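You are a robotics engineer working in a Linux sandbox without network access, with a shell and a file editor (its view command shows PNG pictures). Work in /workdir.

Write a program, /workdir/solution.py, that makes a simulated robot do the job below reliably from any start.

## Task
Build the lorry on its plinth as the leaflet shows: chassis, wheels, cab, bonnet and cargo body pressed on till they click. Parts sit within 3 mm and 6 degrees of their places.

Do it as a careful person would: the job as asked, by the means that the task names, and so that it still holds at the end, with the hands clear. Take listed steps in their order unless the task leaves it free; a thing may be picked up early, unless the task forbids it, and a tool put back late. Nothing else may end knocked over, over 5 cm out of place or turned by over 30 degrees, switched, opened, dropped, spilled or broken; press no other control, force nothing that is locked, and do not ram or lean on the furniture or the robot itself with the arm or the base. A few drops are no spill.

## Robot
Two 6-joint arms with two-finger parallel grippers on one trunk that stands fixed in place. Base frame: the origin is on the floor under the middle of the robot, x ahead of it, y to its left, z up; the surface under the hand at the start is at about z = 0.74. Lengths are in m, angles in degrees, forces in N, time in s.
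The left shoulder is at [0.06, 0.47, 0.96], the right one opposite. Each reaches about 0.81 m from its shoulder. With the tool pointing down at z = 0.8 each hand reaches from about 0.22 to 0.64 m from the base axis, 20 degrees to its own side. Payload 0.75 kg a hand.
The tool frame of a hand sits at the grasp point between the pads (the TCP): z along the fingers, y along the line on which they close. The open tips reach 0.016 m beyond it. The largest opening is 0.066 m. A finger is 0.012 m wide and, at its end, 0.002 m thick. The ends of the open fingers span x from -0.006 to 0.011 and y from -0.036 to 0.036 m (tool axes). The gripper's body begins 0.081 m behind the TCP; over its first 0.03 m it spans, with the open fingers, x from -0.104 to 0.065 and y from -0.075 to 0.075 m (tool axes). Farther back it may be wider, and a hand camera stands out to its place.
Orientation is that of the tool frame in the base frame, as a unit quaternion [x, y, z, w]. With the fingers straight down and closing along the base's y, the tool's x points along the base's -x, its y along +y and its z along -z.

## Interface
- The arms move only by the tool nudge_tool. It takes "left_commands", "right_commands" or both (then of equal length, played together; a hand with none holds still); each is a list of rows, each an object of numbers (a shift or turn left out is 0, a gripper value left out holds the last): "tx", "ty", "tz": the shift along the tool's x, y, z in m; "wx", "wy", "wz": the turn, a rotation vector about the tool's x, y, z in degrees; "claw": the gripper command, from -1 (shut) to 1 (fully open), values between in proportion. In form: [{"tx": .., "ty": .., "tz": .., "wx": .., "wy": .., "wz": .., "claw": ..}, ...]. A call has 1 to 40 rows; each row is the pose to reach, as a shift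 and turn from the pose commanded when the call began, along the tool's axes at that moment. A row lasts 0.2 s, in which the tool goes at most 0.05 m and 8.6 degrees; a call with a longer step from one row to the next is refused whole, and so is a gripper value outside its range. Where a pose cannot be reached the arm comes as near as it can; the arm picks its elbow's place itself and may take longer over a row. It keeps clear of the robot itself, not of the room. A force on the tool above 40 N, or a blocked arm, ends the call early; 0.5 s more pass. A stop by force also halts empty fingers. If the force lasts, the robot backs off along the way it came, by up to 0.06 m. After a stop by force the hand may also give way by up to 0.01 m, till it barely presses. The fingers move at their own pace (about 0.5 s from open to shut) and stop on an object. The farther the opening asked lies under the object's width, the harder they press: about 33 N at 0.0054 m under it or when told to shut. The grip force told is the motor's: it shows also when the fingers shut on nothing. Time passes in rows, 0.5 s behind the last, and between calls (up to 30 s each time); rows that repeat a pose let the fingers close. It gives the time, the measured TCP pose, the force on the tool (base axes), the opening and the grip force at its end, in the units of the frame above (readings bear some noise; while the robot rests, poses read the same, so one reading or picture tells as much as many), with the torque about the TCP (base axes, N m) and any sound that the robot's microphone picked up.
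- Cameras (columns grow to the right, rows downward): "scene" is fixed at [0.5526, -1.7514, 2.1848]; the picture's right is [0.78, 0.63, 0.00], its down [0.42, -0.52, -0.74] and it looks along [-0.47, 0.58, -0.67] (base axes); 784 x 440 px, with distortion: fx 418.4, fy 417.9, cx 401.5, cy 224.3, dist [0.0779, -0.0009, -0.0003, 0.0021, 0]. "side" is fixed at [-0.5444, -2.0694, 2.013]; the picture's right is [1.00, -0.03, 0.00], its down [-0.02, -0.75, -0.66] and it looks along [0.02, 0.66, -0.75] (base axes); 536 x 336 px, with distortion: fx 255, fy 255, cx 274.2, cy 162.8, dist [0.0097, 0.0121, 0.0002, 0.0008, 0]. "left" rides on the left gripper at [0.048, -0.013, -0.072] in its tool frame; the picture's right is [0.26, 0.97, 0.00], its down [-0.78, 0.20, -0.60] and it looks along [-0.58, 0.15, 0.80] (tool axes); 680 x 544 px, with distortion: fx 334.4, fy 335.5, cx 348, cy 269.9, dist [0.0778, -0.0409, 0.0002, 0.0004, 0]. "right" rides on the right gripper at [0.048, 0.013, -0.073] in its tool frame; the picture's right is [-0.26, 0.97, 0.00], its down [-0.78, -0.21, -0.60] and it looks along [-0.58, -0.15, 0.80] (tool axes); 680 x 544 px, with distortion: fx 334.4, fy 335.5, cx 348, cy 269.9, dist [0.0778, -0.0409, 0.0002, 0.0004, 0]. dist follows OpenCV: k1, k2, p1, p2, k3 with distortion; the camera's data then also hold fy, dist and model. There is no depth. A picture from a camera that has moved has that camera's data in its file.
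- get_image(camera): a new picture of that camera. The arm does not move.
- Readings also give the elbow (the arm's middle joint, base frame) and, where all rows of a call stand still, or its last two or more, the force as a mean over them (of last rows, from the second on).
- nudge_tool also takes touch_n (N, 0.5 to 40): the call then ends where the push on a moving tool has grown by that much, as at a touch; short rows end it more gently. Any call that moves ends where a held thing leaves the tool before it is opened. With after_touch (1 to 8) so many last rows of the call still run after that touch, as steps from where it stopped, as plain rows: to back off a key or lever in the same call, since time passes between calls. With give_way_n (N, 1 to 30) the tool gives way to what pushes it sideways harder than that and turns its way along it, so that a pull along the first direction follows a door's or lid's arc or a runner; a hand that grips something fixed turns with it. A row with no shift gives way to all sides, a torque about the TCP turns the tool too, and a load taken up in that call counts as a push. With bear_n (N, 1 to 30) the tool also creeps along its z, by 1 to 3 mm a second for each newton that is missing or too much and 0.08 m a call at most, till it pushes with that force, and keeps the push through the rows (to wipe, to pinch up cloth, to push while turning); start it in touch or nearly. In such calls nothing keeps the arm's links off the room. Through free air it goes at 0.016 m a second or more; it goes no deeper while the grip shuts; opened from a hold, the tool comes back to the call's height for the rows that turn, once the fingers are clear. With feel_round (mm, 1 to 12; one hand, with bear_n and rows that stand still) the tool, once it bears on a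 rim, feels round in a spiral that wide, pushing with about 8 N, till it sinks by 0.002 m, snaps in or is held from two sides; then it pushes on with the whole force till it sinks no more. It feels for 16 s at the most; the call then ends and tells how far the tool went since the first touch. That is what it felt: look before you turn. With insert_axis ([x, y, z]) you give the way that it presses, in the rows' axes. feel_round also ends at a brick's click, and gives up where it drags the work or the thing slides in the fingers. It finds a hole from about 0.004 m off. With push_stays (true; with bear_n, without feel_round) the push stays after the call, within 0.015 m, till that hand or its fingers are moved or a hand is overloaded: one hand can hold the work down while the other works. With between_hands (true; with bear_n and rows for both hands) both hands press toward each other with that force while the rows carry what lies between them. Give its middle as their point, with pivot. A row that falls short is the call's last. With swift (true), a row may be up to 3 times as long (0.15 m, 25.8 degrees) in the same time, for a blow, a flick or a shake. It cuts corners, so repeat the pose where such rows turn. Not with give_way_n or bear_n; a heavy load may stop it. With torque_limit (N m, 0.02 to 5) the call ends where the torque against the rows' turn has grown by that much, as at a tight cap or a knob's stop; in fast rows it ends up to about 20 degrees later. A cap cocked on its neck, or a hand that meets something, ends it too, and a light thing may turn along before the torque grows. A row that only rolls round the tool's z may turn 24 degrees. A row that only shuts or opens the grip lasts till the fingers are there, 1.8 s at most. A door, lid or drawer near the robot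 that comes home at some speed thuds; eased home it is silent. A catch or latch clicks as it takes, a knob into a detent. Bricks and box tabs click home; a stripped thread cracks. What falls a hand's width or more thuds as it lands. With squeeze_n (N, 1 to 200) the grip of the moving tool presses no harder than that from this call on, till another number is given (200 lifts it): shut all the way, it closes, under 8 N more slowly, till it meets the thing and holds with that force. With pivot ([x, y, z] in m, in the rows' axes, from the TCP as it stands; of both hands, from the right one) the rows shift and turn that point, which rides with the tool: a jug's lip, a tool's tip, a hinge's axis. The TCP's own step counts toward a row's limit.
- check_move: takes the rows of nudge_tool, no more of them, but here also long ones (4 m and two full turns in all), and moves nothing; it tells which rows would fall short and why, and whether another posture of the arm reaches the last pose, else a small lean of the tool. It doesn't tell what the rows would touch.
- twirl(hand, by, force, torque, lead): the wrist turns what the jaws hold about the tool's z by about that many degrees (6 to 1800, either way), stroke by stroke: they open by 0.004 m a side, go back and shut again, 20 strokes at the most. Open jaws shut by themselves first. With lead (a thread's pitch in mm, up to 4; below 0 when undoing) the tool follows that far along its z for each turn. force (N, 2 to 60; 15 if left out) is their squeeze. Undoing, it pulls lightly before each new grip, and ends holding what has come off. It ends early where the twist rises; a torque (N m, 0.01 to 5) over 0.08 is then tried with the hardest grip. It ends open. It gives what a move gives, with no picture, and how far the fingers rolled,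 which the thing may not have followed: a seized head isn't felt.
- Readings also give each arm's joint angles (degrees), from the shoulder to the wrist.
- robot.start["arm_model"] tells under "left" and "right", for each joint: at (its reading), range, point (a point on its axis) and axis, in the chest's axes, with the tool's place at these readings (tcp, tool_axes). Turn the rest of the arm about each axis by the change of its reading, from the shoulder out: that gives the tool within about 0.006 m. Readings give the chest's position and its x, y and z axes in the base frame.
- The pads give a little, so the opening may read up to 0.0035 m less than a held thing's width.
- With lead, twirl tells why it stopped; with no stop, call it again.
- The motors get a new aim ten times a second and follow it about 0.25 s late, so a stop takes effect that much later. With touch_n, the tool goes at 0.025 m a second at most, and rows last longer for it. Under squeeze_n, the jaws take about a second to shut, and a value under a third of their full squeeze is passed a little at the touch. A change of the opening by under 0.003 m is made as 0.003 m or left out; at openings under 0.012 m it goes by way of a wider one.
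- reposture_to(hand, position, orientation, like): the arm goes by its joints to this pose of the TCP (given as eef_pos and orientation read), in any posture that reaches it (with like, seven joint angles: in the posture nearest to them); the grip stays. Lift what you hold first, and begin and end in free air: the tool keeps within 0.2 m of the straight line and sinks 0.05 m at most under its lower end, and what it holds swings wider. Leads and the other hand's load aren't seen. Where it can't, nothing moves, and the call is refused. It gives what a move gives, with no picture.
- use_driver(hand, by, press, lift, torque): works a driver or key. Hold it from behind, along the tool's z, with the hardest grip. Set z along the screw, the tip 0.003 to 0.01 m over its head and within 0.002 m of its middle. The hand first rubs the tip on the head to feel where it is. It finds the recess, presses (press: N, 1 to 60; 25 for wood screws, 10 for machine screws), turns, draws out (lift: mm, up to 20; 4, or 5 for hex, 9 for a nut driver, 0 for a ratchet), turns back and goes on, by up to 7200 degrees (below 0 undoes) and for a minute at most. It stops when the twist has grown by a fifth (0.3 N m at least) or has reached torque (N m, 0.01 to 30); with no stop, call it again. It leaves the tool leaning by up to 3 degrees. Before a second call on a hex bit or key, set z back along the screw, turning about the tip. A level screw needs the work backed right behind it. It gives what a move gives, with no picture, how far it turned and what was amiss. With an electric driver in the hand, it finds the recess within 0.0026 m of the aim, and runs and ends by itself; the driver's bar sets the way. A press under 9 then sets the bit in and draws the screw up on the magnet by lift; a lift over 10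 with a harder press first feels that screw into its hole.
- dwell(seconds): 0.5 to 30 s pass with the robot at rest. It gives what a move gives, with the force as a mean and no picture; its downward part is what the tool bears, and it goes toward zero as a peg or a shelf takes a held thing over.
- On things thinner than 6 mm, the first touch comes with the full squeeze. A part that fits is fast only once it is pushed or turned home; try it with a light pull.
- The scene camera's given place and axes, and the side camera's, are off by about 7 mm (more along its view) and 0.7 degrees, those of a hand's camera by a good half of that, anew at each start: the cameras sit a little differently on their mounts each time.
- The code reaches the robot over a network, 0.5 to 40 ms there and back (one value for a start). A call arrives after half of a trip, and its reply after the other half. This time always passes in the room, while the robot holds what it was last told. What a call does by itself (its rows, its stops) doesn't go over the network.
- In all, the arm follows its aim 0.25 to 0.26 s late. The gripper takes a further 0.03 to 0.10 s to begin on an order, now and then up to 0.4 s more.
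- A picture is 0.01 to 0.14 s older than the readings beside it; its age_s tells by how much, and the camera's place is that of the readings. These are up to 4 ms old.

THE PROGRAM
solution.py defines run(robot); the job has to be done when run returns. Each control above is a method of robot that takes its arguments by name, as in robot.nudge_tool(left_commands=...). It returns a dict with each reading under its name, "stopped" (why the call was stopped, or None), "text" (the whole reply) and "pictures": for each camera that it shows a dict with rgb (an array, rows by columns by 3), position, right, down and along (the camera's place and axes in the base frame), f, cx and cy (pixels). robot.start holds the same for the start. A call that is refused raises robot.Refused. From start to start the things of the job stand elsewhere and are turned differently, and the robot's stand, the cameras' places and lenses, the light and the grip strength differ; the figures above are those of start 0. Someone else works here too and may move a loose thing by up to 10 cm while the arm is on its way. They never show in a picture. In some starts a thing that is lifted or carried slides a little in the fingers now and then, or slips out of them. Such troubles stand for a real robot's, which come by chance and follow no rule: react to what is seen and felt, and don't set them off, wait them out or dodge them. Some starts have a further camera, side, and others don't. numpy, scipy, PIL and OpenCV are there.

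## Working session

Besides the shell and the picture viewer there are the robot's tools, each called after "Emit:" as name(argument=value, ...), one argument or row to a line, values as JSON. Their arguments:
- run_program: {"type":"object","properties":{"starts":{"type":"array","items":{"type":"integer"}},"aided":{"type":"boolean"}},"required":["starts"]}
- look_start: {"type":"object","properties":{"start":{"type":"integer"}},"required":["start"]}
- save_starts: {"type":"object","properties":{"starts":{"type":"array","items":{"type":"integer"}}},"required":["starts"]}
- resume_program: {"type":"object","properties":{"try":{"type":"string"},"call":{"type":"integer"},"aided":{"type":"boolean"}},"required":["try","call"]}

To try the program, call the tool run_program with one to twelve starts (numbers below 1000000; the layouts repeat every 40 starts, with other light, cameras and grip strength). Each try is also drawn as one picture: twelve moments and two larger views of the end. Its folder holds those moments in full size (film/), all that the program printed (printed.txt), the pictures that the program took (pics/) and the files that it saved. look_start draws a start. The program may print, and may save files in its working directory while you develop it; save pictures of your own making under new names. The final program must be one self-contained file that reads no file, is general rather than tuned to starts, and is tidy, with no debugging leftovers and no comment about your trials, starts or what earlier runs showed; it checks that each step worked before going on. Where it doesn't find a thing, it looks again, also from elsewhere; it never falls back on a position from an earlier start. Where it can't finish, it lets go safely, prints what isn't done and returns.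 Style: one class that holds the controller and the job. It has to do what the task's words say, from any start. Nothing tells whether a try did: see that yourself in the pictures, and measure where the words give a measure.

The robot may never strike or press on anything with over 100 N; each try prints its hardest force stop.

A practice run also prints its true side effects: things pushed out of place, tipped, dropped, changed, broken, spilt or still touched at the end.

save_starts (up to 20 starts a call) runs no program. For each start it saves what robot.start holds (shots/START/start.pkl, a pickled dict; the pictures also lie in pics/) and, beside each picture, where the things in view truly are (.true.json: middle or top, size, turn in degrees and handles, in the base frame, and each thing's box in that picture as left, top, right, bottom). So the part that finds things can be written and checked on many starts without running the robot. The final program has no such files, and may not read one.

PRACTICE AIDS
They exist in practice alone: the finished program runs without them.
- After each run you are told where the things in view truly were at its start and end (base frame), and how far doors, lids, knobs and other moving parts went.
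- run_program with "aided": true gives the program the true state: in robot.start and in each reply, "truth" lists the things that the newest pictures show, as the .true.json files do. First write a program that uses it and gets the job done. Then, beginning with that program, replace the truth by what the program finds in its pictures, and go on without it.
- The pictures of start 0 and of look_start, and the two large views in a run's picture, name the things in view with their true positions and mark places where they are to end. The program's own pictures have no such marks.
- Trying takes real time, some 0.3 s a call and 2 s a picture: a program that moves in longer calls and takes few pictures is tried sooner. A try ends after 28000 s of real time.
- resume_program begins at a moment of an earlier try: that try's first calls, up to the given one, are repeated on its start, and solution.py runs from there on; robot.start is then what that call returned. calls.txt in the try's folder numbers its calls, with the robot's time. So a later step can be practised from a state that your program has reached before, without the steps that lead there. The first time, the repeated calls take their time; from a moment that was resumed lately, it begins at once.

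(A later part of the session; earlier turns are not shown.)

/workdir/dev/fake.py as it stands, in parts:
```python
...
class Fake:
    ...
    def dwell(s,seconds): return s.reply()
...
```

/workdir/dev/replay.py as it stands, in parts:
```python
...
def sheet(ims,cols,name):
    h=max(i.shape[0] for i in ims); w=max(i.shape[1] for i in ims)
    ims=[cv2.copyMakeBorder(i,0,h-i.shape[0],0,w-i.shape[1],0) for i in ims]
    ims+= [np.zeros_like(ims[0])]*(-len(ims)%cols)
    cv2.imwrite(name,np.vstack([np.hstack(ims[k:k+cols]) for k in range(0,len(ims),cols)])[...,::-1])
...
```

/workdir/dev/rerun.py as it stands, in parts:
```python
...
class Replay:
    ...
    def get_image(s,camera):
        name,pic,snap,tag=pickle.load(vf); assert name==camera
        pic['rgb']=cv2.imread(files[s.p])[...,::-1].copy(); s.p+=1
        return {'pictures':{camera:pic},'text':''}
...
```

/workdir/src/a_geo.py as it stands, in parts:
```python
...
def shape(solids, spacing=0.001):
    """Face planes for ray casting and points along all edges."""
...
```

```bash
cd /workdir/runs/036_start77; ls; wc -l calls.txt; head -c 1500 calls.txt; echo; grep -n -i -E "heard|left the|stopp" calls.txt | cut -c1-300 | head -30; ls pics | wc -l
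```

```text
calls.txt
film
film.png
pics
printed.txt
solution.py
812 calls.txt
1 5.3 s reposture_to
2 8.1 s reposture_to
3 10.1 s nudge_tool
4 11.1 s dwell
5 11.2 s get_image
6 18.8 s nudge_tool
7 19.8 s dwell
8 19.9 s get_image
9 28.7 s nudge_tool
10 32.3 s nudge_tool
11 33.3 s dwell
12 33.4 s get_image
13 40.1 s nudge_tool
14 41.1 s dwell
15 41.2 s get_image
16 43.0 s nudge_tool
17 44.0 s dwell
18 44.1 s get_image
19 48.3 s nudge_tool
20 49.4 s dwell
21 49.4 s get_image
22 54.4 s nudge_tool
23 57.4 s nudge_tool
24 58.4 s dwell
25 58.4 s get_image
26 65.8 s nudge_tool
27 66.8 s dwell
28 66.9 s get_image
29 75.7 s nudge_tool
30 79.1 s nudge_tool
31 80.1 s dwell
32 80.2 s get_image
33 86.6 s nudge_tool
34 87.6 s dwell
35 87.6 s get_image
36 89.7 s nudge_tool
37 90.7 s dwell
38 90.7 s get_image
39 93.2 s nudge_tool
40 94.2 s dwell
41 94.2 s get_image
42 98.8 s nudge_tool
43 129.8 s nudge_tool
44 133.1 s nudge_tool
45 134.2 s dwell
46 134.2 s get_image
47 136.2 s nudge_tool
48 137.2 s dwell
49 137.2 s get_image
50 138.9 s nudge_tool
51 139.9 s dwell
52 139.9 s get_image
53 141.3 s nudge_tool
54 142.9 s nudge_tool
55 146.1 s nudge_tool
56 147.1 s dwell
57 147.2 s get_image
58 148.5 s nudge_tool
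59 153.3 s nudge_tool
60 154.4 s dwell
61 154.4 s get_image
62 154.4 s get_image
63 156.3 s nudge_tool
64 157.4 s nudge_tool
65 158.4 s dwell
66 158.5 s get_image
67 158.5 s get_image
68 159.7 s nudge_tool
69 160.5 s nudge_tool
70 161.2 s nudge_tool
71 162.0 s nudge_tool
72 162.7 s nudge_tool
73 163.5 s nudge_tool
74 164.2 s nudge_tool
75 165.0 s nudge_tool
76 165.7 
348
```

View /workdir/runs/036_start77/film.png

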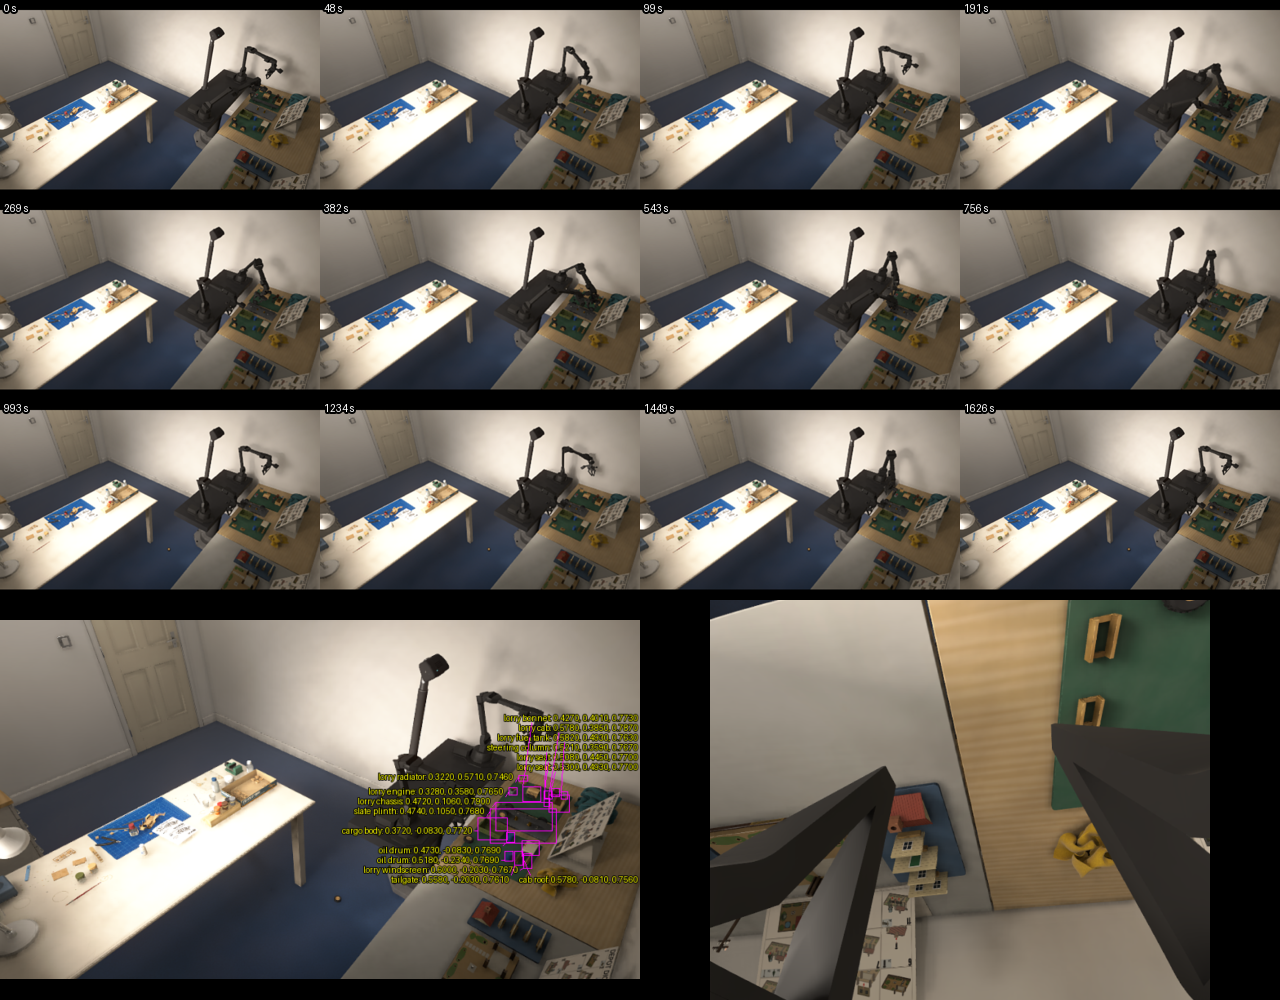

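```bash
cd /workdir/runs/036_start77; awk '$2>690 && $2<860' calls.txt | tr '\n' ';' | sed 's/ s nudge_tool/n/g; s/ s get_image/IMG/g; s/ s dwell/d/g'; echo; ls pics | sort -n | sed -n '1,400p' | grep png | tr '\n' ' '; cat pics/$(ls pics | sort -n | grep json | sed -n 100p)
```

```text
467 690.1n;468 691.1d;469 691.2IMG;470 700.6n;471 706.2n;472 707.2d;473 707.3IMG;474 710.6n;475 718.4n;476 719.5d;477 719.5IMG;478 727.7n;479 728.7d;480 728.7IMG;481 738.2n;482 742.7n;483 743.8d;484 743.8IMG;485 747.1n;486 750.9n;487 752.0d;488 752.0IMG;489 755.2n;490 756.3d;491 756.3IMG;492 761.5n;493 762.6d;494 762.6IMG;495 771.6n;496 772.8n;497 776.2n;498 777.2d;499 777.2IMG;500 785.4n;501 786.4d;502 786.4IMG;503 795.9n;504 800.6n;505 801.6d;506 801.7IMG;507 811.6n;508 812.6n;509 817.4n;510 818.4d;511 818.4IMG;512 821.8n;513 822.8d;514 822.9IMG;515 828.1n;516 829.1d;517 829.2IMG;518 832.3n;519 837.1n;520 838.1d;521 838.2IMG;522 847.2n;523 848.3d;524 848.3IMG;525 857.7n;
000_left.png 000_right.png 000_scene.png 000_side.png 007_left.png 011_left.png 016_left.png 020_left.png 023_left.png 027_left.png 032_right.png 036_right.png 041_right.png 045_right.png 048_right.png 052_right.png 059_left.png 063_left.png 066_left.png 072_left.png 077_left.png 078_right.png 082_left.png 083_right.png 144_left.png 145_right.png 149_left.png 150_right.png 154_left.png 155_right.png 177_left.png 178_right.png 186_left.png 187_right.png 192_left.png 193_right.png 199_left.png 203_left.png 207_left.png 213_left.png 217_left.png 218_right.png 221_left.png 222_right.png 244_left.png 245_right.png 250_right.png 257_right.png 269_left.png 273_left.png 282_left.png 288_left.png 291_left.png 296_left.png 301_left.png 302_right.png 308_left.png 309_right.png 335_left.png 336_right.png 342_right.png 346_right.png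 363_left.png 367_left.png 377_right.png 380_right.png 384_right.png 389_right.png 394_right.png 395_left.png 398_right.png 399_left.png 424_right.png 425_left.png 430_left.png 435_left.png 446_right.png 450_right.png 460_left.png 465_left.png 470_left.png 482_left.png 485_left.png 491_right.png 494_right.png 497_right.png 508_left.png 511_left.png 515_left.png 520_left.png 523_left.png 527_left.png 531_left.png 535_left.png 538_left.png 543_right.png 546_right.png 551_right.png 556_left.png 559_left.png 562_left.png 566_left.png 570_left.png 574_left.png 581_right.png 584_right.png 588_right.png 593_left.png 596_left.png 599_left.png 603_left.png 607_left.png 611_left.png 615_left.png 618_left.png 621_left.png 627_right.png 630_right.png 634_right.png 639_left.png 643_left.png 647_left.png 654_right.png 657_right.png 660_right.png 666_left.png 669_left.png 672_left.png 679_left.png 682_left.png 685_left.png 693_left.png 696_left.png 699_left.png 706_left.png 709_left.png 712_left.png 716_left.png 720_left.png 724_left.png 728_left.png 731_left.png 734_left.png 739_right.png 742_right.png 747_right.png 752_left.png 755_left.png 758_left.png 762_left.png 765_left.png 769_left.png 777_left.png 780_left.png 783_left.png 787_left.png 790_left.png 794_left.png 798_left.png 802_left.png 805_left.png 810_right.png 813_right.png 817_right.png 822_left.png 825_left.png 828_left.png 833_left.png 836_left.png 840_left.png 848_left.png 853_left.png 866_left.png 869_left.png {"position": [0.2812, 0.1711, 0.9235], "right": [0.977, 0.2037, 0.0623], "down": [0.0858, -0.6442, 0.7601], "along": [0.1949, -0.7373, -0.6468], "f": 334.4, "cx": 348.0, "cy": 269.9, "fy": 335.5, "dist": [0.0778, -0.0409, 0.0002, 0.0004, 0], "model": "radial", "age_s": 0.047}
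```

```bash
cd /workdir/runs/036_start77; cat > /tmp/sheet.py <<'EOF'
import cv2,glob,os,sys,numpy as np
d=sys.argv[1]; lo,hi=int(sys.argv[2]),int(sys.argv[3])
files=sorted((p for p in glob.glob(f'/workdir/runs/{d}/pics/*.png') if '/000_' not in p),key=lambda p:int(os.path.basename(p).split('_')[0]))
times=[l.split()[1] for l in open(f'/workdir/runs/{d}/calls.txt') if 'get_image' in l]
ims=[]
for p,t in zip(files,times):
    n=int(os.path.basename(p).split('_')[0])
    if lo<=n<=hi:
        im=cv2.imread(p); im=(255*(im/255.)**0.75).astype(np.uint8); cv2.putText(im,os.path.basename(p)[:-4]+' '+t,(5,30),0,1.0,(0,255,0),2); ims.append(cv2.resize(im,(400,320),interpolation=cv2.INTER_AREA))
ims+=[ims[0]*0]*(-len(ims)%4)
cv2.imwrite('/tmp/sheet.png',np.vstack([np.hstack(ims[k:k+4]) for k in range(0,len(ims),4)]))
EOF
python3 /tmp/sheet.py 036_start77 440 535
```

```text
(no output)
```

View /tmp/sheet.png

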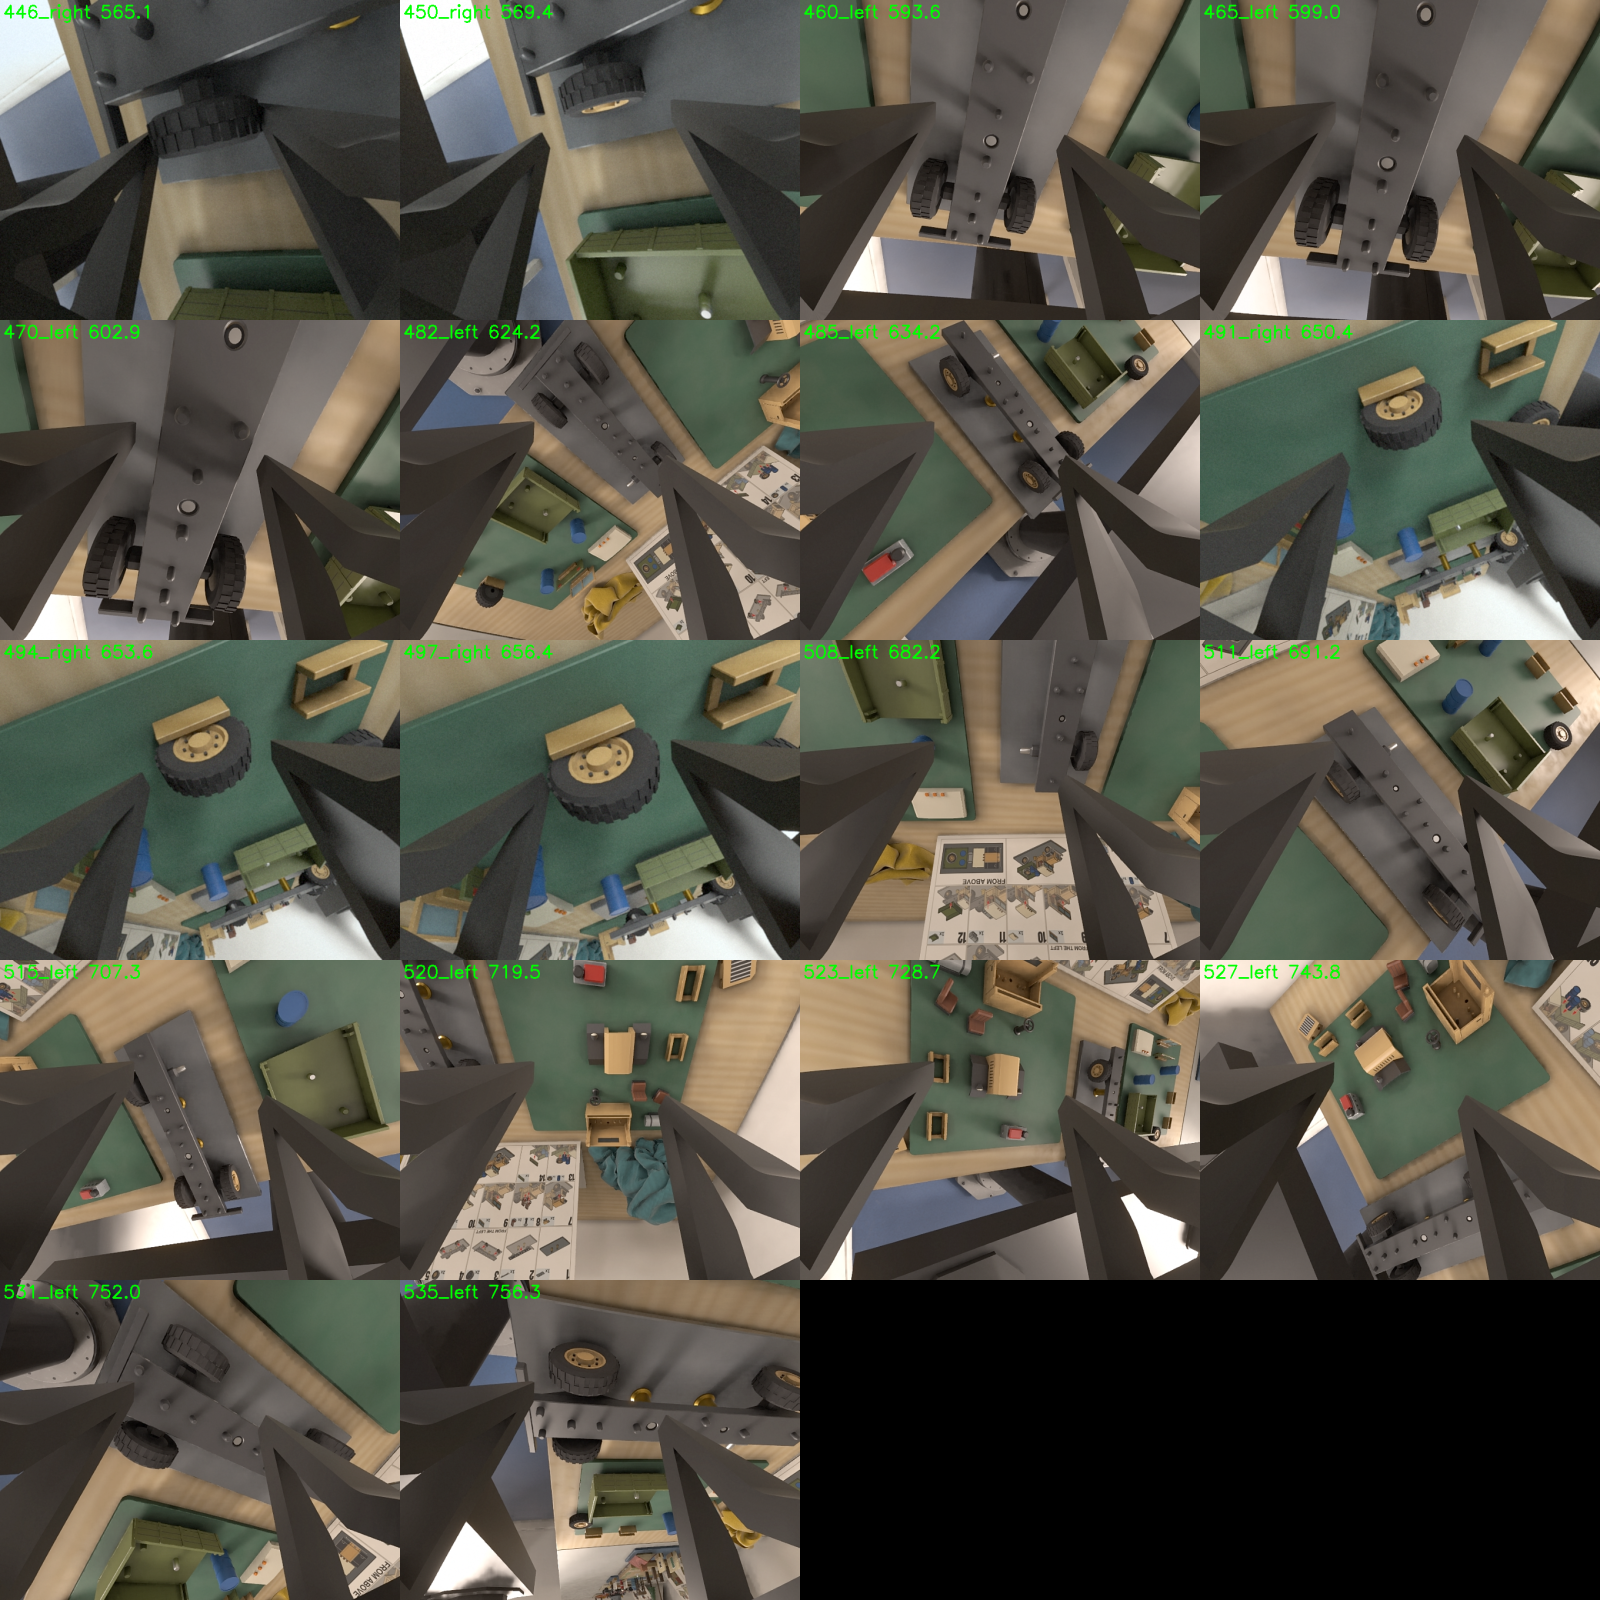

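```bash
cd /workdir/runs/036_start77; ls film; awk '$2>640 && $2<690' calls.txt | tr '\n' ';'; python3 - <<'EOF'
import cv2,glob,numpy as np
fs=sorted(glob.glob('film/*'))
ims=[]
for f in fs:
    im=cv2.imread(f)
    if im.shape[1]==784:
        c=cv2.resize(im[150:400,350:700],None,fx=1.5,fy=1.5,interpolation=cv2.INTER_CUBIC); c=(255*(c/255.)**0.7).astype(np.uint8); cv2.putText(c,f[5:],(5,20),0,0.6,(0,255,0),2); ims.append(c)
ims=ims[6:12]
cv2.imwrite('/tmp/f.png',np.vstack([np.hstack(ims[:3]),np.hstack(ims[3:6])]))
EOF
```

```text
00_0s.png
01_48s.png
02_99s.png
03_191s.png
04_269s.png
05_382s.png
06_543s.png
07_756s.png
08_993s.png
09_1234s.png
10_1449s.png
11_1626s.png
446 640.8 s nudge_tool;447 645.1 s nudge_tool;448 649.3 s nudge_tool;449 650.3 s dwell;450 650.4 s get_image;451 652.5 s nudge_tool;452 653.5 s dwell;453 653.6 s get_image;454 655.3 s nudge_tool;455 656.4 s dwell;456 656.4 s get_image;457 658.5 s nudge_tool;458 660.5 s nudge_tool;459 666.2 s nudge_tool;460 667.0 s nudge_tool;461 669.8 s nudge_tool;462 675.6 s nudge_tool;463 676.5 s nudge_tool;464 681.1 s nudge_tool;465 682.2 s dwell;466 682.2 s get_image;Traceback (most recent call last):
  File "<stdin>", line 9, in <module>
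    return _nx.concatenate(arrs, 1, dtype=dtype, casting=casting)
           ~~~~~~~~~~~~~~~^^^^^^^^^^^^^^^^^^^^^^^^^^^^^^^^^^^^^^^
ValueError: need at least one array to concatenate
```

View /tmp/f.png

```text
The path /tmp/f.png does not exist. Please provide a valid path.
```

```bash
cd /workdir/runs/036_start77; python3 - <<'EOF'
import cv2,glob,numpy as np
fs=sorted(glob.glob('film/*'))
ims=[]
for f in fs[6:10]:
    im=cv2.imread(f); print(f,im.shape)
    h,w=im.shape[:2]
    c=cv2.resize(im[int(h*.3):,int(w*.42):],(700,480),interpolation=cv2.INTER_CUBIC); c=(255*(c/255.)**0.7).astype(np.uint8); cv2.putText(c,f[5:],(5,20),0,0.6,(0,255,0),2); ims.append(c)
cv2.imwrite('/tmp/f.png',np.vstack([np.hstack(ims[:2]),np.hstack(ims[2:4])]))
EOF
```

```text
film/06_543s.png (400, 640, 3)
film/07_756s.png (400, 640, 3)
film/08_993s.png (400, 640, 3)
film/09_1234s.png (400, 640, 3)
```

View /tmp/f.png

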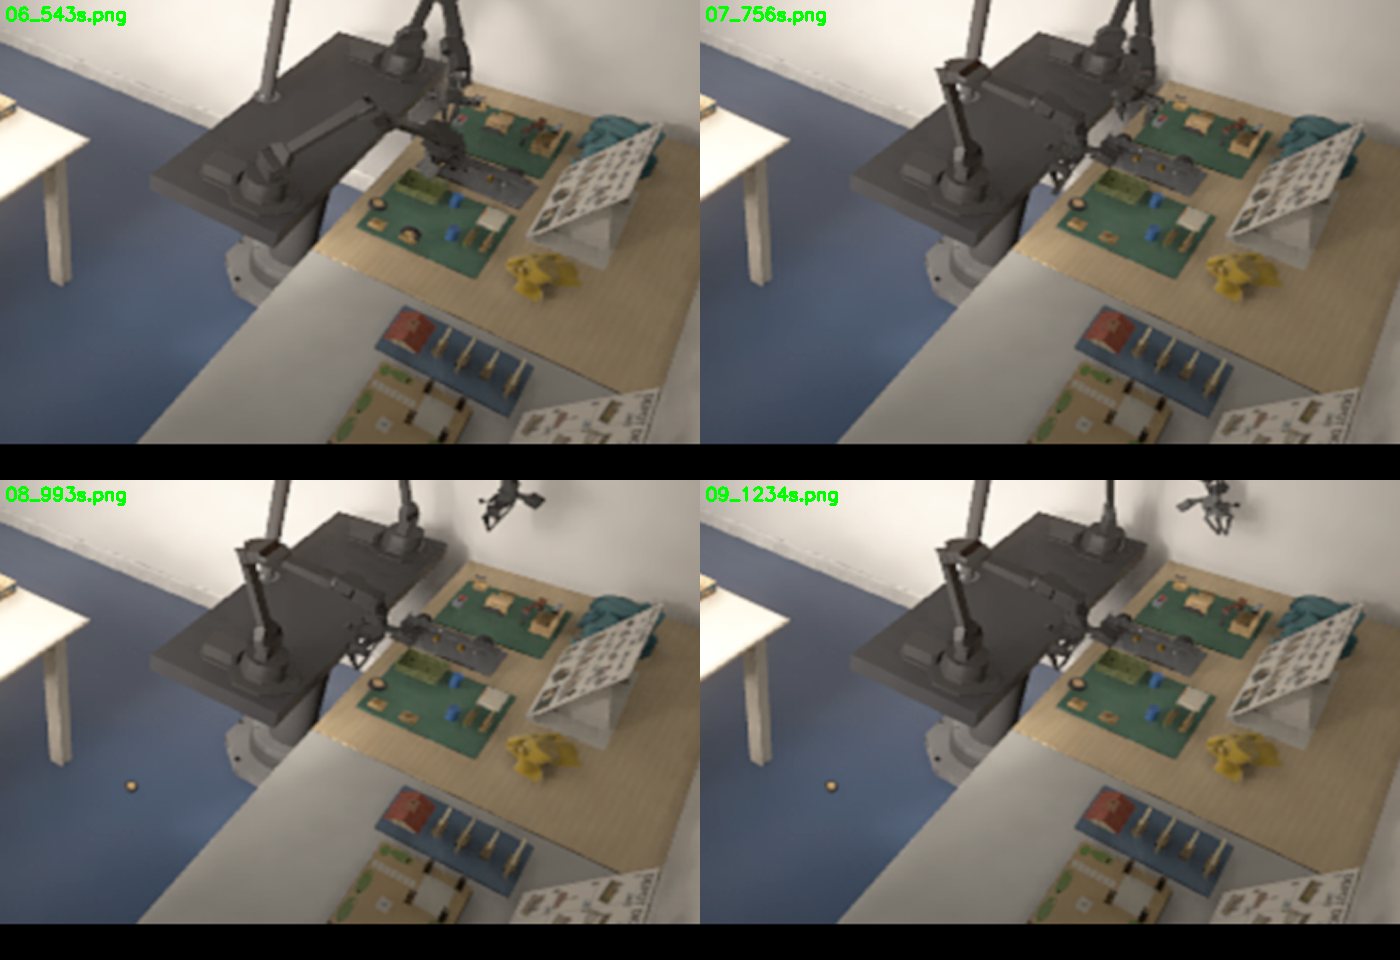

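```bash
cd /workdir; cat > solution.py <<'EOF'
def run(robot):
    print(robot.start['text'][:1500])
    for k in range(3):
        r = robot.get_image(camera='right')
        r = robot.get_image(camera='scene')
        print([(t.get('name'), t.get('middle')) for t in r.get('truth', []) if 'wheel' in str(t.get('name'))])
        r = robot.dwell(seconds=0.5)
        print(r['right_gripper_width'], r['right_grip_force'], [l for l in r['text'].splitlines() if 'heard' in l])
EOF
grep -l -E "left the tool|slipped out" runs/*/log.txt | while read f; do echo "$f: $(grep -E 'left the tool|slipped out' $f | head -3 | cut -c1-110 | tr '\n' '|')"; done
```

```text
runs/012_start6/log.txt:   #41 nudge_ l n13 [ -18.  -154.   -22.1] F[ 0.6 -1.   0. ] w0.0 g26 heard: thud | stopped in row 6 (left hand|<run_path>.Setback: stopped in row 6 (left hand): the held thing left the tool; the commanded pose is now the |
runs/013_start24/log.txt:   #459 nudge_ r n31 [-10.2 -59.5 -15.8] F[ 0.5 -1.1  0.8] w0.0 g24 head pan, tilt: [13.1, 40.5] | stopped in r|  920 4 wheel: SETBACK Setback('stopped in row 11 (right hand): the held thing left the tool; the commanded po|
runs/013_start3/log.txt:   #96 nudge_ l n3 [-11.2  -3.3  28.7] F[ 0.8 -3.5  0.9] w4.8 g33 head pan, tilt: [16.7, 62.7] | stopped in row|  298 0 chassis: SETBACK Setback('stopped in row 3 (left hand): the held thing left the tool; the commanded po|
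runs/013_start36/log.txt:   #510 nudge_ l n12 [ -66.9 -159.3   20.5] F[0.3 0.2 0.1] w0.0 g17 stopped in row 7 (left hand): the held thin| 1216 2 wheel: SETBACK Setback('stopped in row 7 (left hand): the held thing left the tool; the commanded pose|
runs/017_start13/log.txt:   #55 nudge_ l n24 [  -5.7 -174.3  -21.4] F[-0.1 -1.1 -2.7] w0.0 g23 head pan, tilt: [6.2, 51.4] | heard: thud|  143 0 chassis: SETBACK RuntimeError('stopped in row 5 (left hand): the held thing left the tool; the command| 1802 4 wheel: SETBACK RuntimeError('the wheel has slipped out') |
runs/017_start5/log.txt:   #225 nudge_ l n20 [335.5 -93.   48.2] F[-0.8  0.3  1.3] w0.0 g23 stopped in row 17 (left hand): the held thi|  334 2 wheel: SETBACK RuntimeError('stopped in row 17 (left hand): the held thing left the tool; the commande|  #1337 nudge_ r n5 [ 13.1   2.2 -27.7] F[ 0.5  0.5 -1.3] w6.3 g0 stopped in row 5 (right hand): the held thin|
runs/024_start2/log.txt:   #55 nudge_ l n13 [  -1.9 -162.4  -32.1] F[ 1.8 -1.6  0.2] w0.0 g25 heard: thud | stopped in row 6 (left hand|  136 0 chassis: SETBACK RuntimeError('stopped in row 6 (left hand): the held thing left the tool; the command|  #95 nudge_ l n13 [  5.1 160.7 -29.3] F[ 0.3 -1.1  1.4] w0.0 g22 stopped in row 12 (left hand): the held thin|
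runs/024_start24/log.txt:   #231 nudge_ l n18 [-207.4  173.3   73.3] F[-2.3  6.1 -1.1] w0.0 g26 head pan, tilt: [13.1, 40.5] | stopped i|  361 15 cargo: SETBACK RuntimeError('stopped in row 5 (left hand): the held thing left the tool; the commande|
runs/025_start24/log.txt:   #98 nudge_ l n13 [ 10.9 171.4 -27.8] F[ 0.3 -0.8 -0.3] w0.0 g24 head pan, tilt: [13.1, 40.5] | stopped in ro|  219 0 chassis: SETBACK RuntimeError('stopped in row 5 (left hand): the held thing left the tool; the command|
runs/025_start27/log.txt:   #126 nudge_ r n5 [-1.4  2.6 25.4] F[-1.1 -0.1  1. ] w66.0 g0 stopped in row 5 (left hand): the held thing le|  231 7 cab: SETBACK RuntimeError('stopped in row 5 (left hand): the held thing left the tool; the commanded p|
runs/026_start16/log.txt:   #126 nudge_ l n18 [272.2 145.9  64. ] F[-5.7  1.1 -0.9] w0.0 g23 heard: thud | stopped in row 6 (left hand):|  228 7 cab: SETBACK RuntimeError('stopped in row 6 (left hand): the held thing left the tool; the commanded p|
runs/027_start13/log.txt:   #119 nudge_ l n20 [337.3 -15.3  56.8] F[ 1.3 -1.7 -0.5] w0.0 g22 head pan, tilt: [6.2, 51.4] | stopped in ro|  224 1 wheel: SETBACK RuntimeError('stopped in row 20 (left hand): the held thing left the tool; the commande|
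runs/027_start27/log.txt:   #57 nudge_ l n14 [ -3.  190.  -25.2] F[ 1.  -1.9  0.7] w0.0 g22 heard: thud | stopped in row 7 (left hand): |  152 0 chassis: SETBACK RuntimeError('stopped in row 7 (left hand): the held thing left the tool; the command|
runs/028_start50/log.txt:   #624 nudge_ l n5 [ -0.4   0.  -29.5] F[0.4 0.1 1.8] w2.7 g33 stopped in row 5 (left hand): the held thing le|  919 7 cab: SETBACK RuntimeError('stopped in row 5 (left hand): the held thing left the tool; the commanded p|
runs/028_start51/log.txt:   #99 nudge_ l n13 [  0.8 165.8 -18. ] F[ 2.3 -1.6  0.8] w0.0 g20 stopped in row 4 (left hand): the held thing|  224 0 chassis: SETBACK RuntimeError('stopped in row 4 (left hand): the held thing left the tool; the command|  #804 nudge_ l n5 [ -1.   -2.  -29.9] F[-0.8 -0.6 -0.8] w0.0 g23 stopped in row 5 (left hand): the held thing|
runs/029_start41/log.txt:   #60 nudge_ l n13 [ -16.  -156.7  -25.8] F[0.  1.  0.1] w0.0 g26 stopped in row 5 (left hand): the held thing|  150 0 chassis: SETBACK RuntimeError('stopped in row 5 (left hand): the held thing left the tool; the command|
runs/030_start42/log.txt:   #2064 nudge_ r n5 [  9.4  -0.6 -29.1] F[ 2.   1.3 -1.3] w2.1 g0 stopped in row 5 (right hand): the held thin| 2953 13 roof: SETBACK RuntimeError('stopped in row 5 (right hand): the held thing left the tool; the commande|RuntimeError: stopped in row 5 (right hand): the held thing left the tool; the commanded pose is now the measu|
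runs/033_start43/log.txt:   #55 nudge_ l n36 [  39.3 -145.    -7.1] F[-1.5  0.2 -2.5] w0.0 g22 stopped in row 4 (left hand): the held th|  144 0 chassis: SETBACK RuntimeError('stopped in row 4 (left hand): the held thing left the tool; the command|
runs/033_start49/log.txt:   #598 nudge_ l n19 [-305.4 -156.8  -58.4] F[-0.8  1.3 -2.2] w0.0 g24 head pan, tilt: [16.2, 58.8] | stopped i|  882 7 cab: SETBACK RuntimeError('stopped in row 5 (left hand): the held thing left the tool; the commanded p|  #1373 nudge_ l n40 [ -13.7 -387.5 -298.3] F[-1.5  0.3 -1.7] w0.0 g26 head pan, tilt: [16.2, 58.8] | heard: t|
runs/035_start58/log.txt:   #1433 nudge_ l n24 [  13.9 -180.8  -43.4] F[-1.8  1.2 -1.1] w0.0 g26 heard: thud | stopped in row 10 (left h| 1761 14 tank: SETBACK RuntimeError('stopped in row 10 (left hand): the held thing left the tool; the commande|
runs/035_start63/log.txt:   #648 nudge_ l n5 [ -2.9  -1.5 -29.2] F[-2.4  0.5  0.4] w2.6 g31 stopped in row 5 (left hand): the held thing|  912 7 cab: SETBACK RuntimeError('stopped in row 5 (left hand): the held thing left the tool; the commanded p|
runs/035_start64/log.txt:   #618 nudge_ l n24 [  68.5 -232.7  -45. ] F[-1.3  0.4 -1.7] w0.0 g26 heard: thud | stopped in row 6 (left han|  962 6 engine: SETBACK RuntimeError('stopped in row 6 (left hand): the held thing left the tool; the commande|
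runs/035_start65/log.txt:   #1213 nudge_ r n20 [ 229.3 -227.5  -54.6] F[-0.8 -1.5 -2.3] w0.0 g23 stopped in row 5 (right hand): the held| 1564 13 roof: SETBACK RuntimeError('stopped in row 5 (right hand): the held thing left the tool; the commande|
```

Emit:
resume_program(
  try="036_start77",
  call=458,
  aided=true,
)

```text
start 77: the program ran to its end; ended at 664 s after 9 calls; force stops 0; side effects: lorry wheel is still touched; picture: runs/037_start77/film.png
truly, at the start (base frame, m): slate plinth middle [0.47, 0.102, 0.768], turned -94.0 degrees; lorry engine middle [0.328, 0.358, 0.765], turned 174.0 degrees; lorry radiator middle [0.322, 0.571, 0.746], turned -163.0 degrees; lorry seat middle [0.53, 0.493, 0.77], turned -25.0 degrees; lorry seat middle [0.508, 0.445, 0.77], turned -90.0 degrees; steering column middle [0.521, 0.359, 0.767], turned 180.0 degrees; lorry windscreen middle [0.6, -0.203, 0.767], turned -90.0 degrees; cab roof middle [0.578, -0.081, 0.756], turned -90.0 degrees; lorry fuel tank middle [0.582, 0.493, 0.763], turned -90.0 degrees; oil drum middle [0.473, -0.083, 0.769], turned 2.0 degrees; oil drum middle [0.518, -0.234, 0.769], turned 3.0 degrees; tailgate middle [0.558, -0.203, 0.761], turned -90.0 degrees; lorry chassis middle [0.458, 0.267, 0.764], turned -90.0 degrees; lorry cab middle [0.578, 0.385, 0.787], turned -90.0 degrees; lorry bonnet middle [0.427, 0.401, 0.773], turned -90.0 degrees; cargo body middle [0.372, -0.083, 0.772], turned -90.0 degrees
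truly, at the end (base frame, m): slate plinth middle [0.384, 0.105, 0.768], turned -92.0 degrees; lorry engine middle [0.328, 0.358, 0.765], turned 174.0 degrees; lorry radiator middle [0.322, 0.571, 0.746], turned -163.0 degrees; lorry seat middle [0.53, 0.493, 0.77], turned -25.0 degrees; lorry seat middle [0.508, 0.445, 0.77], turned -90.0 degrees; steering column middle [0.521, 0.359, 0.767], turned 180.0 degrees; lorry windscreen middle [0.6, -0.203, 0.767], turned -90.0 degrees; cab roof middle [0.578, -0.081, 0.756], turned -90.0 degrees; lorry fuel tank middle [0.582, 0.493, 0.763], turned -90.0 degrees; oil drum middle [0.473, -0.083, 0.769], turned 2.0 degrees; oil drum middle [0.518, -0.234, 0.769], turned 2.0 degrees; tailgate middle [0.558, -0.203, 0.761], turned -90.0 degrees; lorry chassis middle [0.382, 0.105, 0.79], turned -91.0 degrees; lorry cab middle [0.578, 0.385, 0.787], turned -90.0 degrees; lorry bonnet middle [0.427, 0.401, 0.773], turned -90.0 degrees; cargo body middle [0.372, -0.083, 0.772], turned -90.0 degrees
time: 660.5
left_eef_pos: [0.3152, 0.4706, 1.0335]
left_orientation: [-0.002, 0.999, -0.001, 0.038]
left_force: [-1.6, -0.6, 0.2]
left_ft_torque: [0.04, -0.03, 0.0]
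left_gripper_width: 0.0655
left_grip_force: 0.0
left_joint angles: [-0.2, -22.3, 0.0, 117.5, 0.1, 80.4, -0.1]
left_elbow: [0.0021, 0.4699, 1.26]
right_eef_pos: [0.4344, -0.3141, 0.814]
right_orientation: [-0.658, 0.731, 0.182, 0.003]
right_force: [-1.2, -0.2, -1.1]
right_ft_torque: [-0.02, -0.09, -0.02]
right_gripper_width: 0.0453
right_grip_force: 32.3
right_joint angles: [13.6, 29.9, 0.0, 99.4, 21.0, 62.3, -82.1]
right_elbow: [0.255, -0.4229, 1.1899]
right joints allow a turn about the tool's z of: [250.0, -90.0]
chest position: [-0.0001, -0.0, 0.9599]
chest axes: [[1.0, 0.0, 0.0], [0.0, 1.0, 0.0], [0.0, 0.0, 1.0]]
[]
0.0453 32.8 []
[]
0.0453 32.6 []
[]
0.0453 32.5 []
```

```bash
cd /workdir/runs; ls 037_start77/pics; python3 - <<'EOF'
import cv2,glob,numpy as np
a=[p for p in sorted(glob.glob('037_start77/pics/*right.png'))][-1]
ims=[cv2.imread(p) for p in ('036_start77/pics/497_right.png',a,'036_start77/pics/543_right.png')]
ims=[(255*(i/255.)**0.7).astype(np.uint8) for i in ims]
cv2.imwrite('/tmp/f.png',np.hstack(ims))
EOF
grep -B14 -A6 "slipped out" 017_start13/log.txt | cut -c1-200 | head -60
```

```text
501_right.json
501_right.png
502_scene.json
502_scene.png
504_right.json
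504_right.png
505_scene.json
505_scene.png
507_right.json
507_right.png
508_scene.json
508_scene.png
  #1825 nudge_ r n2 [0. 0. 0.] F[-0.3  0.1 -0.1] w51.7 g33 head pan, tilt: [6.2, 51.4]
  #1826 nudge_ r n5 [  7.2  -1.9 -29.3] F[-0.2  0.9 -1.1] w46.1 g32 head pan, tilt: [6.2, 51.4]
  #1827 nudge_ r n29 [449.5 -54.  127.8] F[-6.2 -4.4  9.7] w46.1 g33 head pan, tilt: [6.2, 51.4]
 1778 4 wheel: search wheel from 0.25 [-14.9   0.3   0.7] [-0.7  3.3 -3.3]
  look [175] tool [-0.2 -0.1 -0.1] plinth [-0.1 -0.9  0.3] hand [-3.3  0.2 15.   3.1 -2.4  1.5] righ:0.61/245 plin:0.62/424 whee:0.52/367 wind:0.51/46 roof:0.66/361 drum:0.39/89
  #1830 nudge_ l n2 [0. 0. 0.] F[-0.4 -0.1 -0.2] w65.4 g0 head pan, tilt: [6.2, 51.4]
  #1831 nudge_ l n18 [-129.  -377.4  137.7] F[-0.8 -0.9 -1.3] w65.4 g0 head pan, tilt: [6.2, 51.4]
 1785 4 wheel: search wheel from 0.39 [-2.2 -0.1  0.5] [ 1.  -5.2  1.9]
  look [176, 177] tool [ 0.3  0.2 -0.2] plinth [ 0.5  0.5 -0.1] hand [-0.5 -0.8  0.9 -1.5  0.1 -0.9] left:0.43/58 righ:0.52/420 plin:0.58/1380 whee:0.50/548 wind:0.50/50 roof:0.67/408 carg:0.41/426 dr
  #1835 nudge_ r n3 [ 14.   -1.5 -13.2] F[ 0.8  1.6 -0.4] w45.8 g32 head pan, tilt: [6.2, 51.4]
  #1836 nudge_ r n3 [ 0.2  0.2 -0.2] F[1.8 1.7 0.4] w45.8 g32 head pan, tilt: [6.2, 51.4]
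  look [178, 179] tool [ 0.  -0.4  0.2] plinth [ 0.  0. -0.] hand [-0.   0.   0.4 -0.  -0.5  0.1] left:0.41/57 righ:0.51/396 plin:0.55/1381 whee:0.49/545 roof:0.67/410 carg:0.39/408 drum:0.40/160
 1791 4 wheel: before [-0.1  0.  16.9] [-0.4  0.5  0.1]
  creep r0 n15 (left/aside/load) 13.9/0.1/0 11.3/0.8/0 11.6/1.3/1 11.7/2.1/2 11.7/2.1/1 11.6/2.1/2 11.6/2.1/2 11.6/2.0/1 11.6/2.0/1 11.6/1.4/-3 11.7/1.5/-3 11.8/1.6/-1 11.8/1.7/-2 11.9/1.7/-3 11.9/1.6
 1802 4 wheel: SETBACK RuntimeError('the wheel has slipped out') 
    at persist><lambda>>fit>insert>lower>inspect
  #1856 nudge_ l n10 [  0.9  -1.2 -44.6] F[ 0.1  0.5 -0.3] w65.4 g0 head pan, tilt: [6.2, 51.4]
  #1858 nudge_ r n10 [  0.3  -0.4 -44.6] F[-1.5 -2.4 -1.3] w45.8 g32 head pan, tilt: [6.2, 51.4]
  #1859 nudge_ l n17 [ 248.5  151.7 -260. ] F[ 0.9 -0.4  0.3] w65.4 g0 head pan, tilt: [6.2, 51.4]
  #1860 nudge_ r n23 [-334.7  -37.6 -392.5] F[-0.3  0.1 -0.6] w45.8 g31 head pan, tilt: [6.2, 51.4]
  #1861 nudge_ r n2 [0. 0. 0.] F[0.3 0.5 0.3] w65.8 g0 head pan, tilt: [6.2, 51.4] | heard: thud
```

View /tmp/f.png

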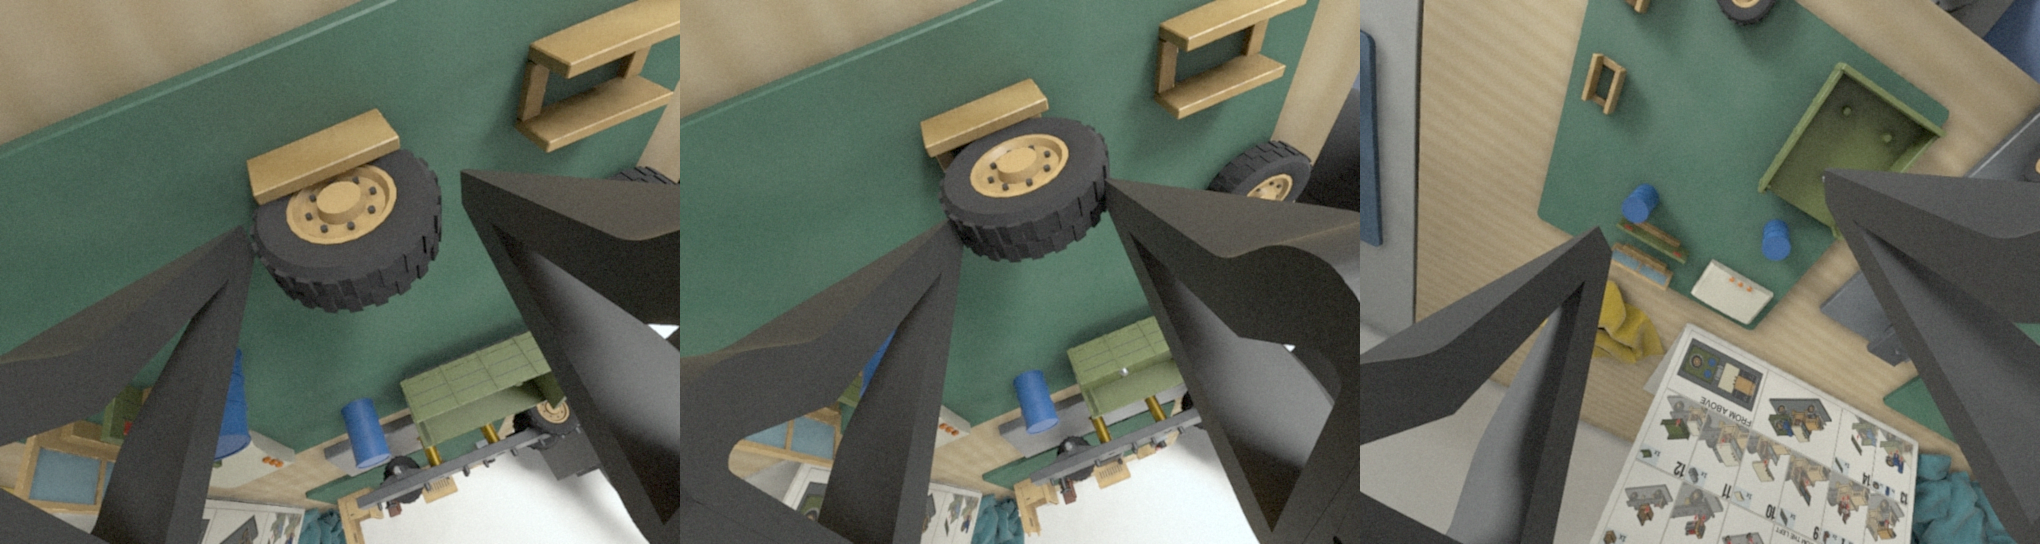

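```bash
cd /workdir/runs; cat > /tmp/wid.py <<'EOF'
import re,glob,collections
rows=[]
for f in sorted(glob.glob('/workdir/runs/0[123]*/log.txt')):
    tag=''; last={}
    for l in open(f):
        m=re.match(r'\s*\d+ (\d+ \w+|end):',l)
        if m: tag=m.group(1)
        m=re.match(r'\s*#(\d+) nudge_ ([lr]) n(\d+) \[(.*?)\] F\[(.*?)\] w([\d.]+) g(\d+)',l)
        if m:
            h,w,g=m.group(2),float(m.group(6)),int(m.group(7))
            if h in last and last[h][1]>15 and g>15 and w>1 and abs(w-last[h][0])>1.2 and last[h][0]>1:
                rows.append((f.split('/')[3],tag,m.group(1),last[h][0],w,m.group(3),m.group(4),m.group(5)))
            last[h]=(w,g)
for r in rows: print(*r)
EOF
python3 /tmp/wid.py | cut -c1-150 | tail -70; echo; grep -h -E "search \w+ from" 03[3-5]*/log.txt | awk '{print $3,$5}' | sort | uniq -c | sort -rn | head -20
```

```text
013_start24 end 603 50.4 47.0 18  -19.9 -273.9  227.3 -0.7  0.3 -1.8
013_start28 1 wheel 250 51.8 50.4 3 -12.6  -1.9  -6.2 -0.9 13.6  3. 
013_start3 0 chassis 94 38.4 37.0 8 -0.  -0.   0.7 -0.2  0.8  2.5
013_start3 0 chassis 96 37.0 4.8 3 -11.2  -3.3  28.7  0.8 -3.5  0.9
013_start5 11 seat 485 24.8 28.7 19 -162.   148.  -223.9 -1.2  5.6 27. 
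013_start5 11 seat 489 27.6 24.8 10  -1.   -0.8 -45.2 0.  1.4 0. 
017_start13 4 wheel 1826 51.7 46.1 5   7.2  -1.9 -29.3 -0.2  0.9 -1.1
017_start5 2 wheel 224 52.2 50.4 5   5.9   9.1 -28.8  0.4  0.4 -1.3
024_start7 2 wheel 201 51.9 50.3 5  -2.3  -6.  -29.5 -0.1  0.3 -0.8
027_start0 7 cab 816 39.4 37.3 29 -126.8    7.6  -30.8  8.8 -1.4 -0.3
028_start50 7 cab 624 59.3 2.7 5  -0.4   0.  -29.5 0.4 0.1 1.8
030_start52 1 wheel 160 50.4 52.1 18 -122.  -229.2  233.2 -0.9  4.1  3.4
033_start40 4 wheel 495 39.4 37.0 26 -111.6    6.4  -27.   8.9  1.2 -0.5
033_start56 1 wheel 115 39.2 38.0 26 112.8   3.1 -41.2 10.9  2.2 -0.9
034_start0 7 cab 188 39.4 35.9 29 -128.4    6.   -30.3  9.2 -0.4 -0.1
034_start15 7 cab 171 39.3 36.3 32 134.5  27.7 -49.2 7.5 1.9 0.1
034_start8 4 wheel 358 39.3 36.9 26 111.4  25.  -20.9  7.1  2.1 -0.6
035_start58 4 wheel 420 39.3 37.2 21 -84.1 -25.1 -14.6 12.  -2.1 -1.2
035_start63 4 wheel 417 39.3 37.3 22 -88.7 -29.2 -16.  10.4 -0.8 -0.1
035_start63 7 cab 648 59.4 2.6 5  -2.9  -1.5 -29.2 -2.4  0.5  0.4
035_start64 4 wheel 414 39.2 38.0 25 101.4  35.4 -19.5 9.7 0.2 0.1

    100 steering: steering
     74 wheel: wheel
     29 seat: seat
     12 tank: tank
      7 drum: drum
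      6 engine: engine
      2 tailgate: tailgate
      2 tailgate: plinth
      2 cargo: plinth
      1 windscreen: windscreen
      1 cab: cab
```

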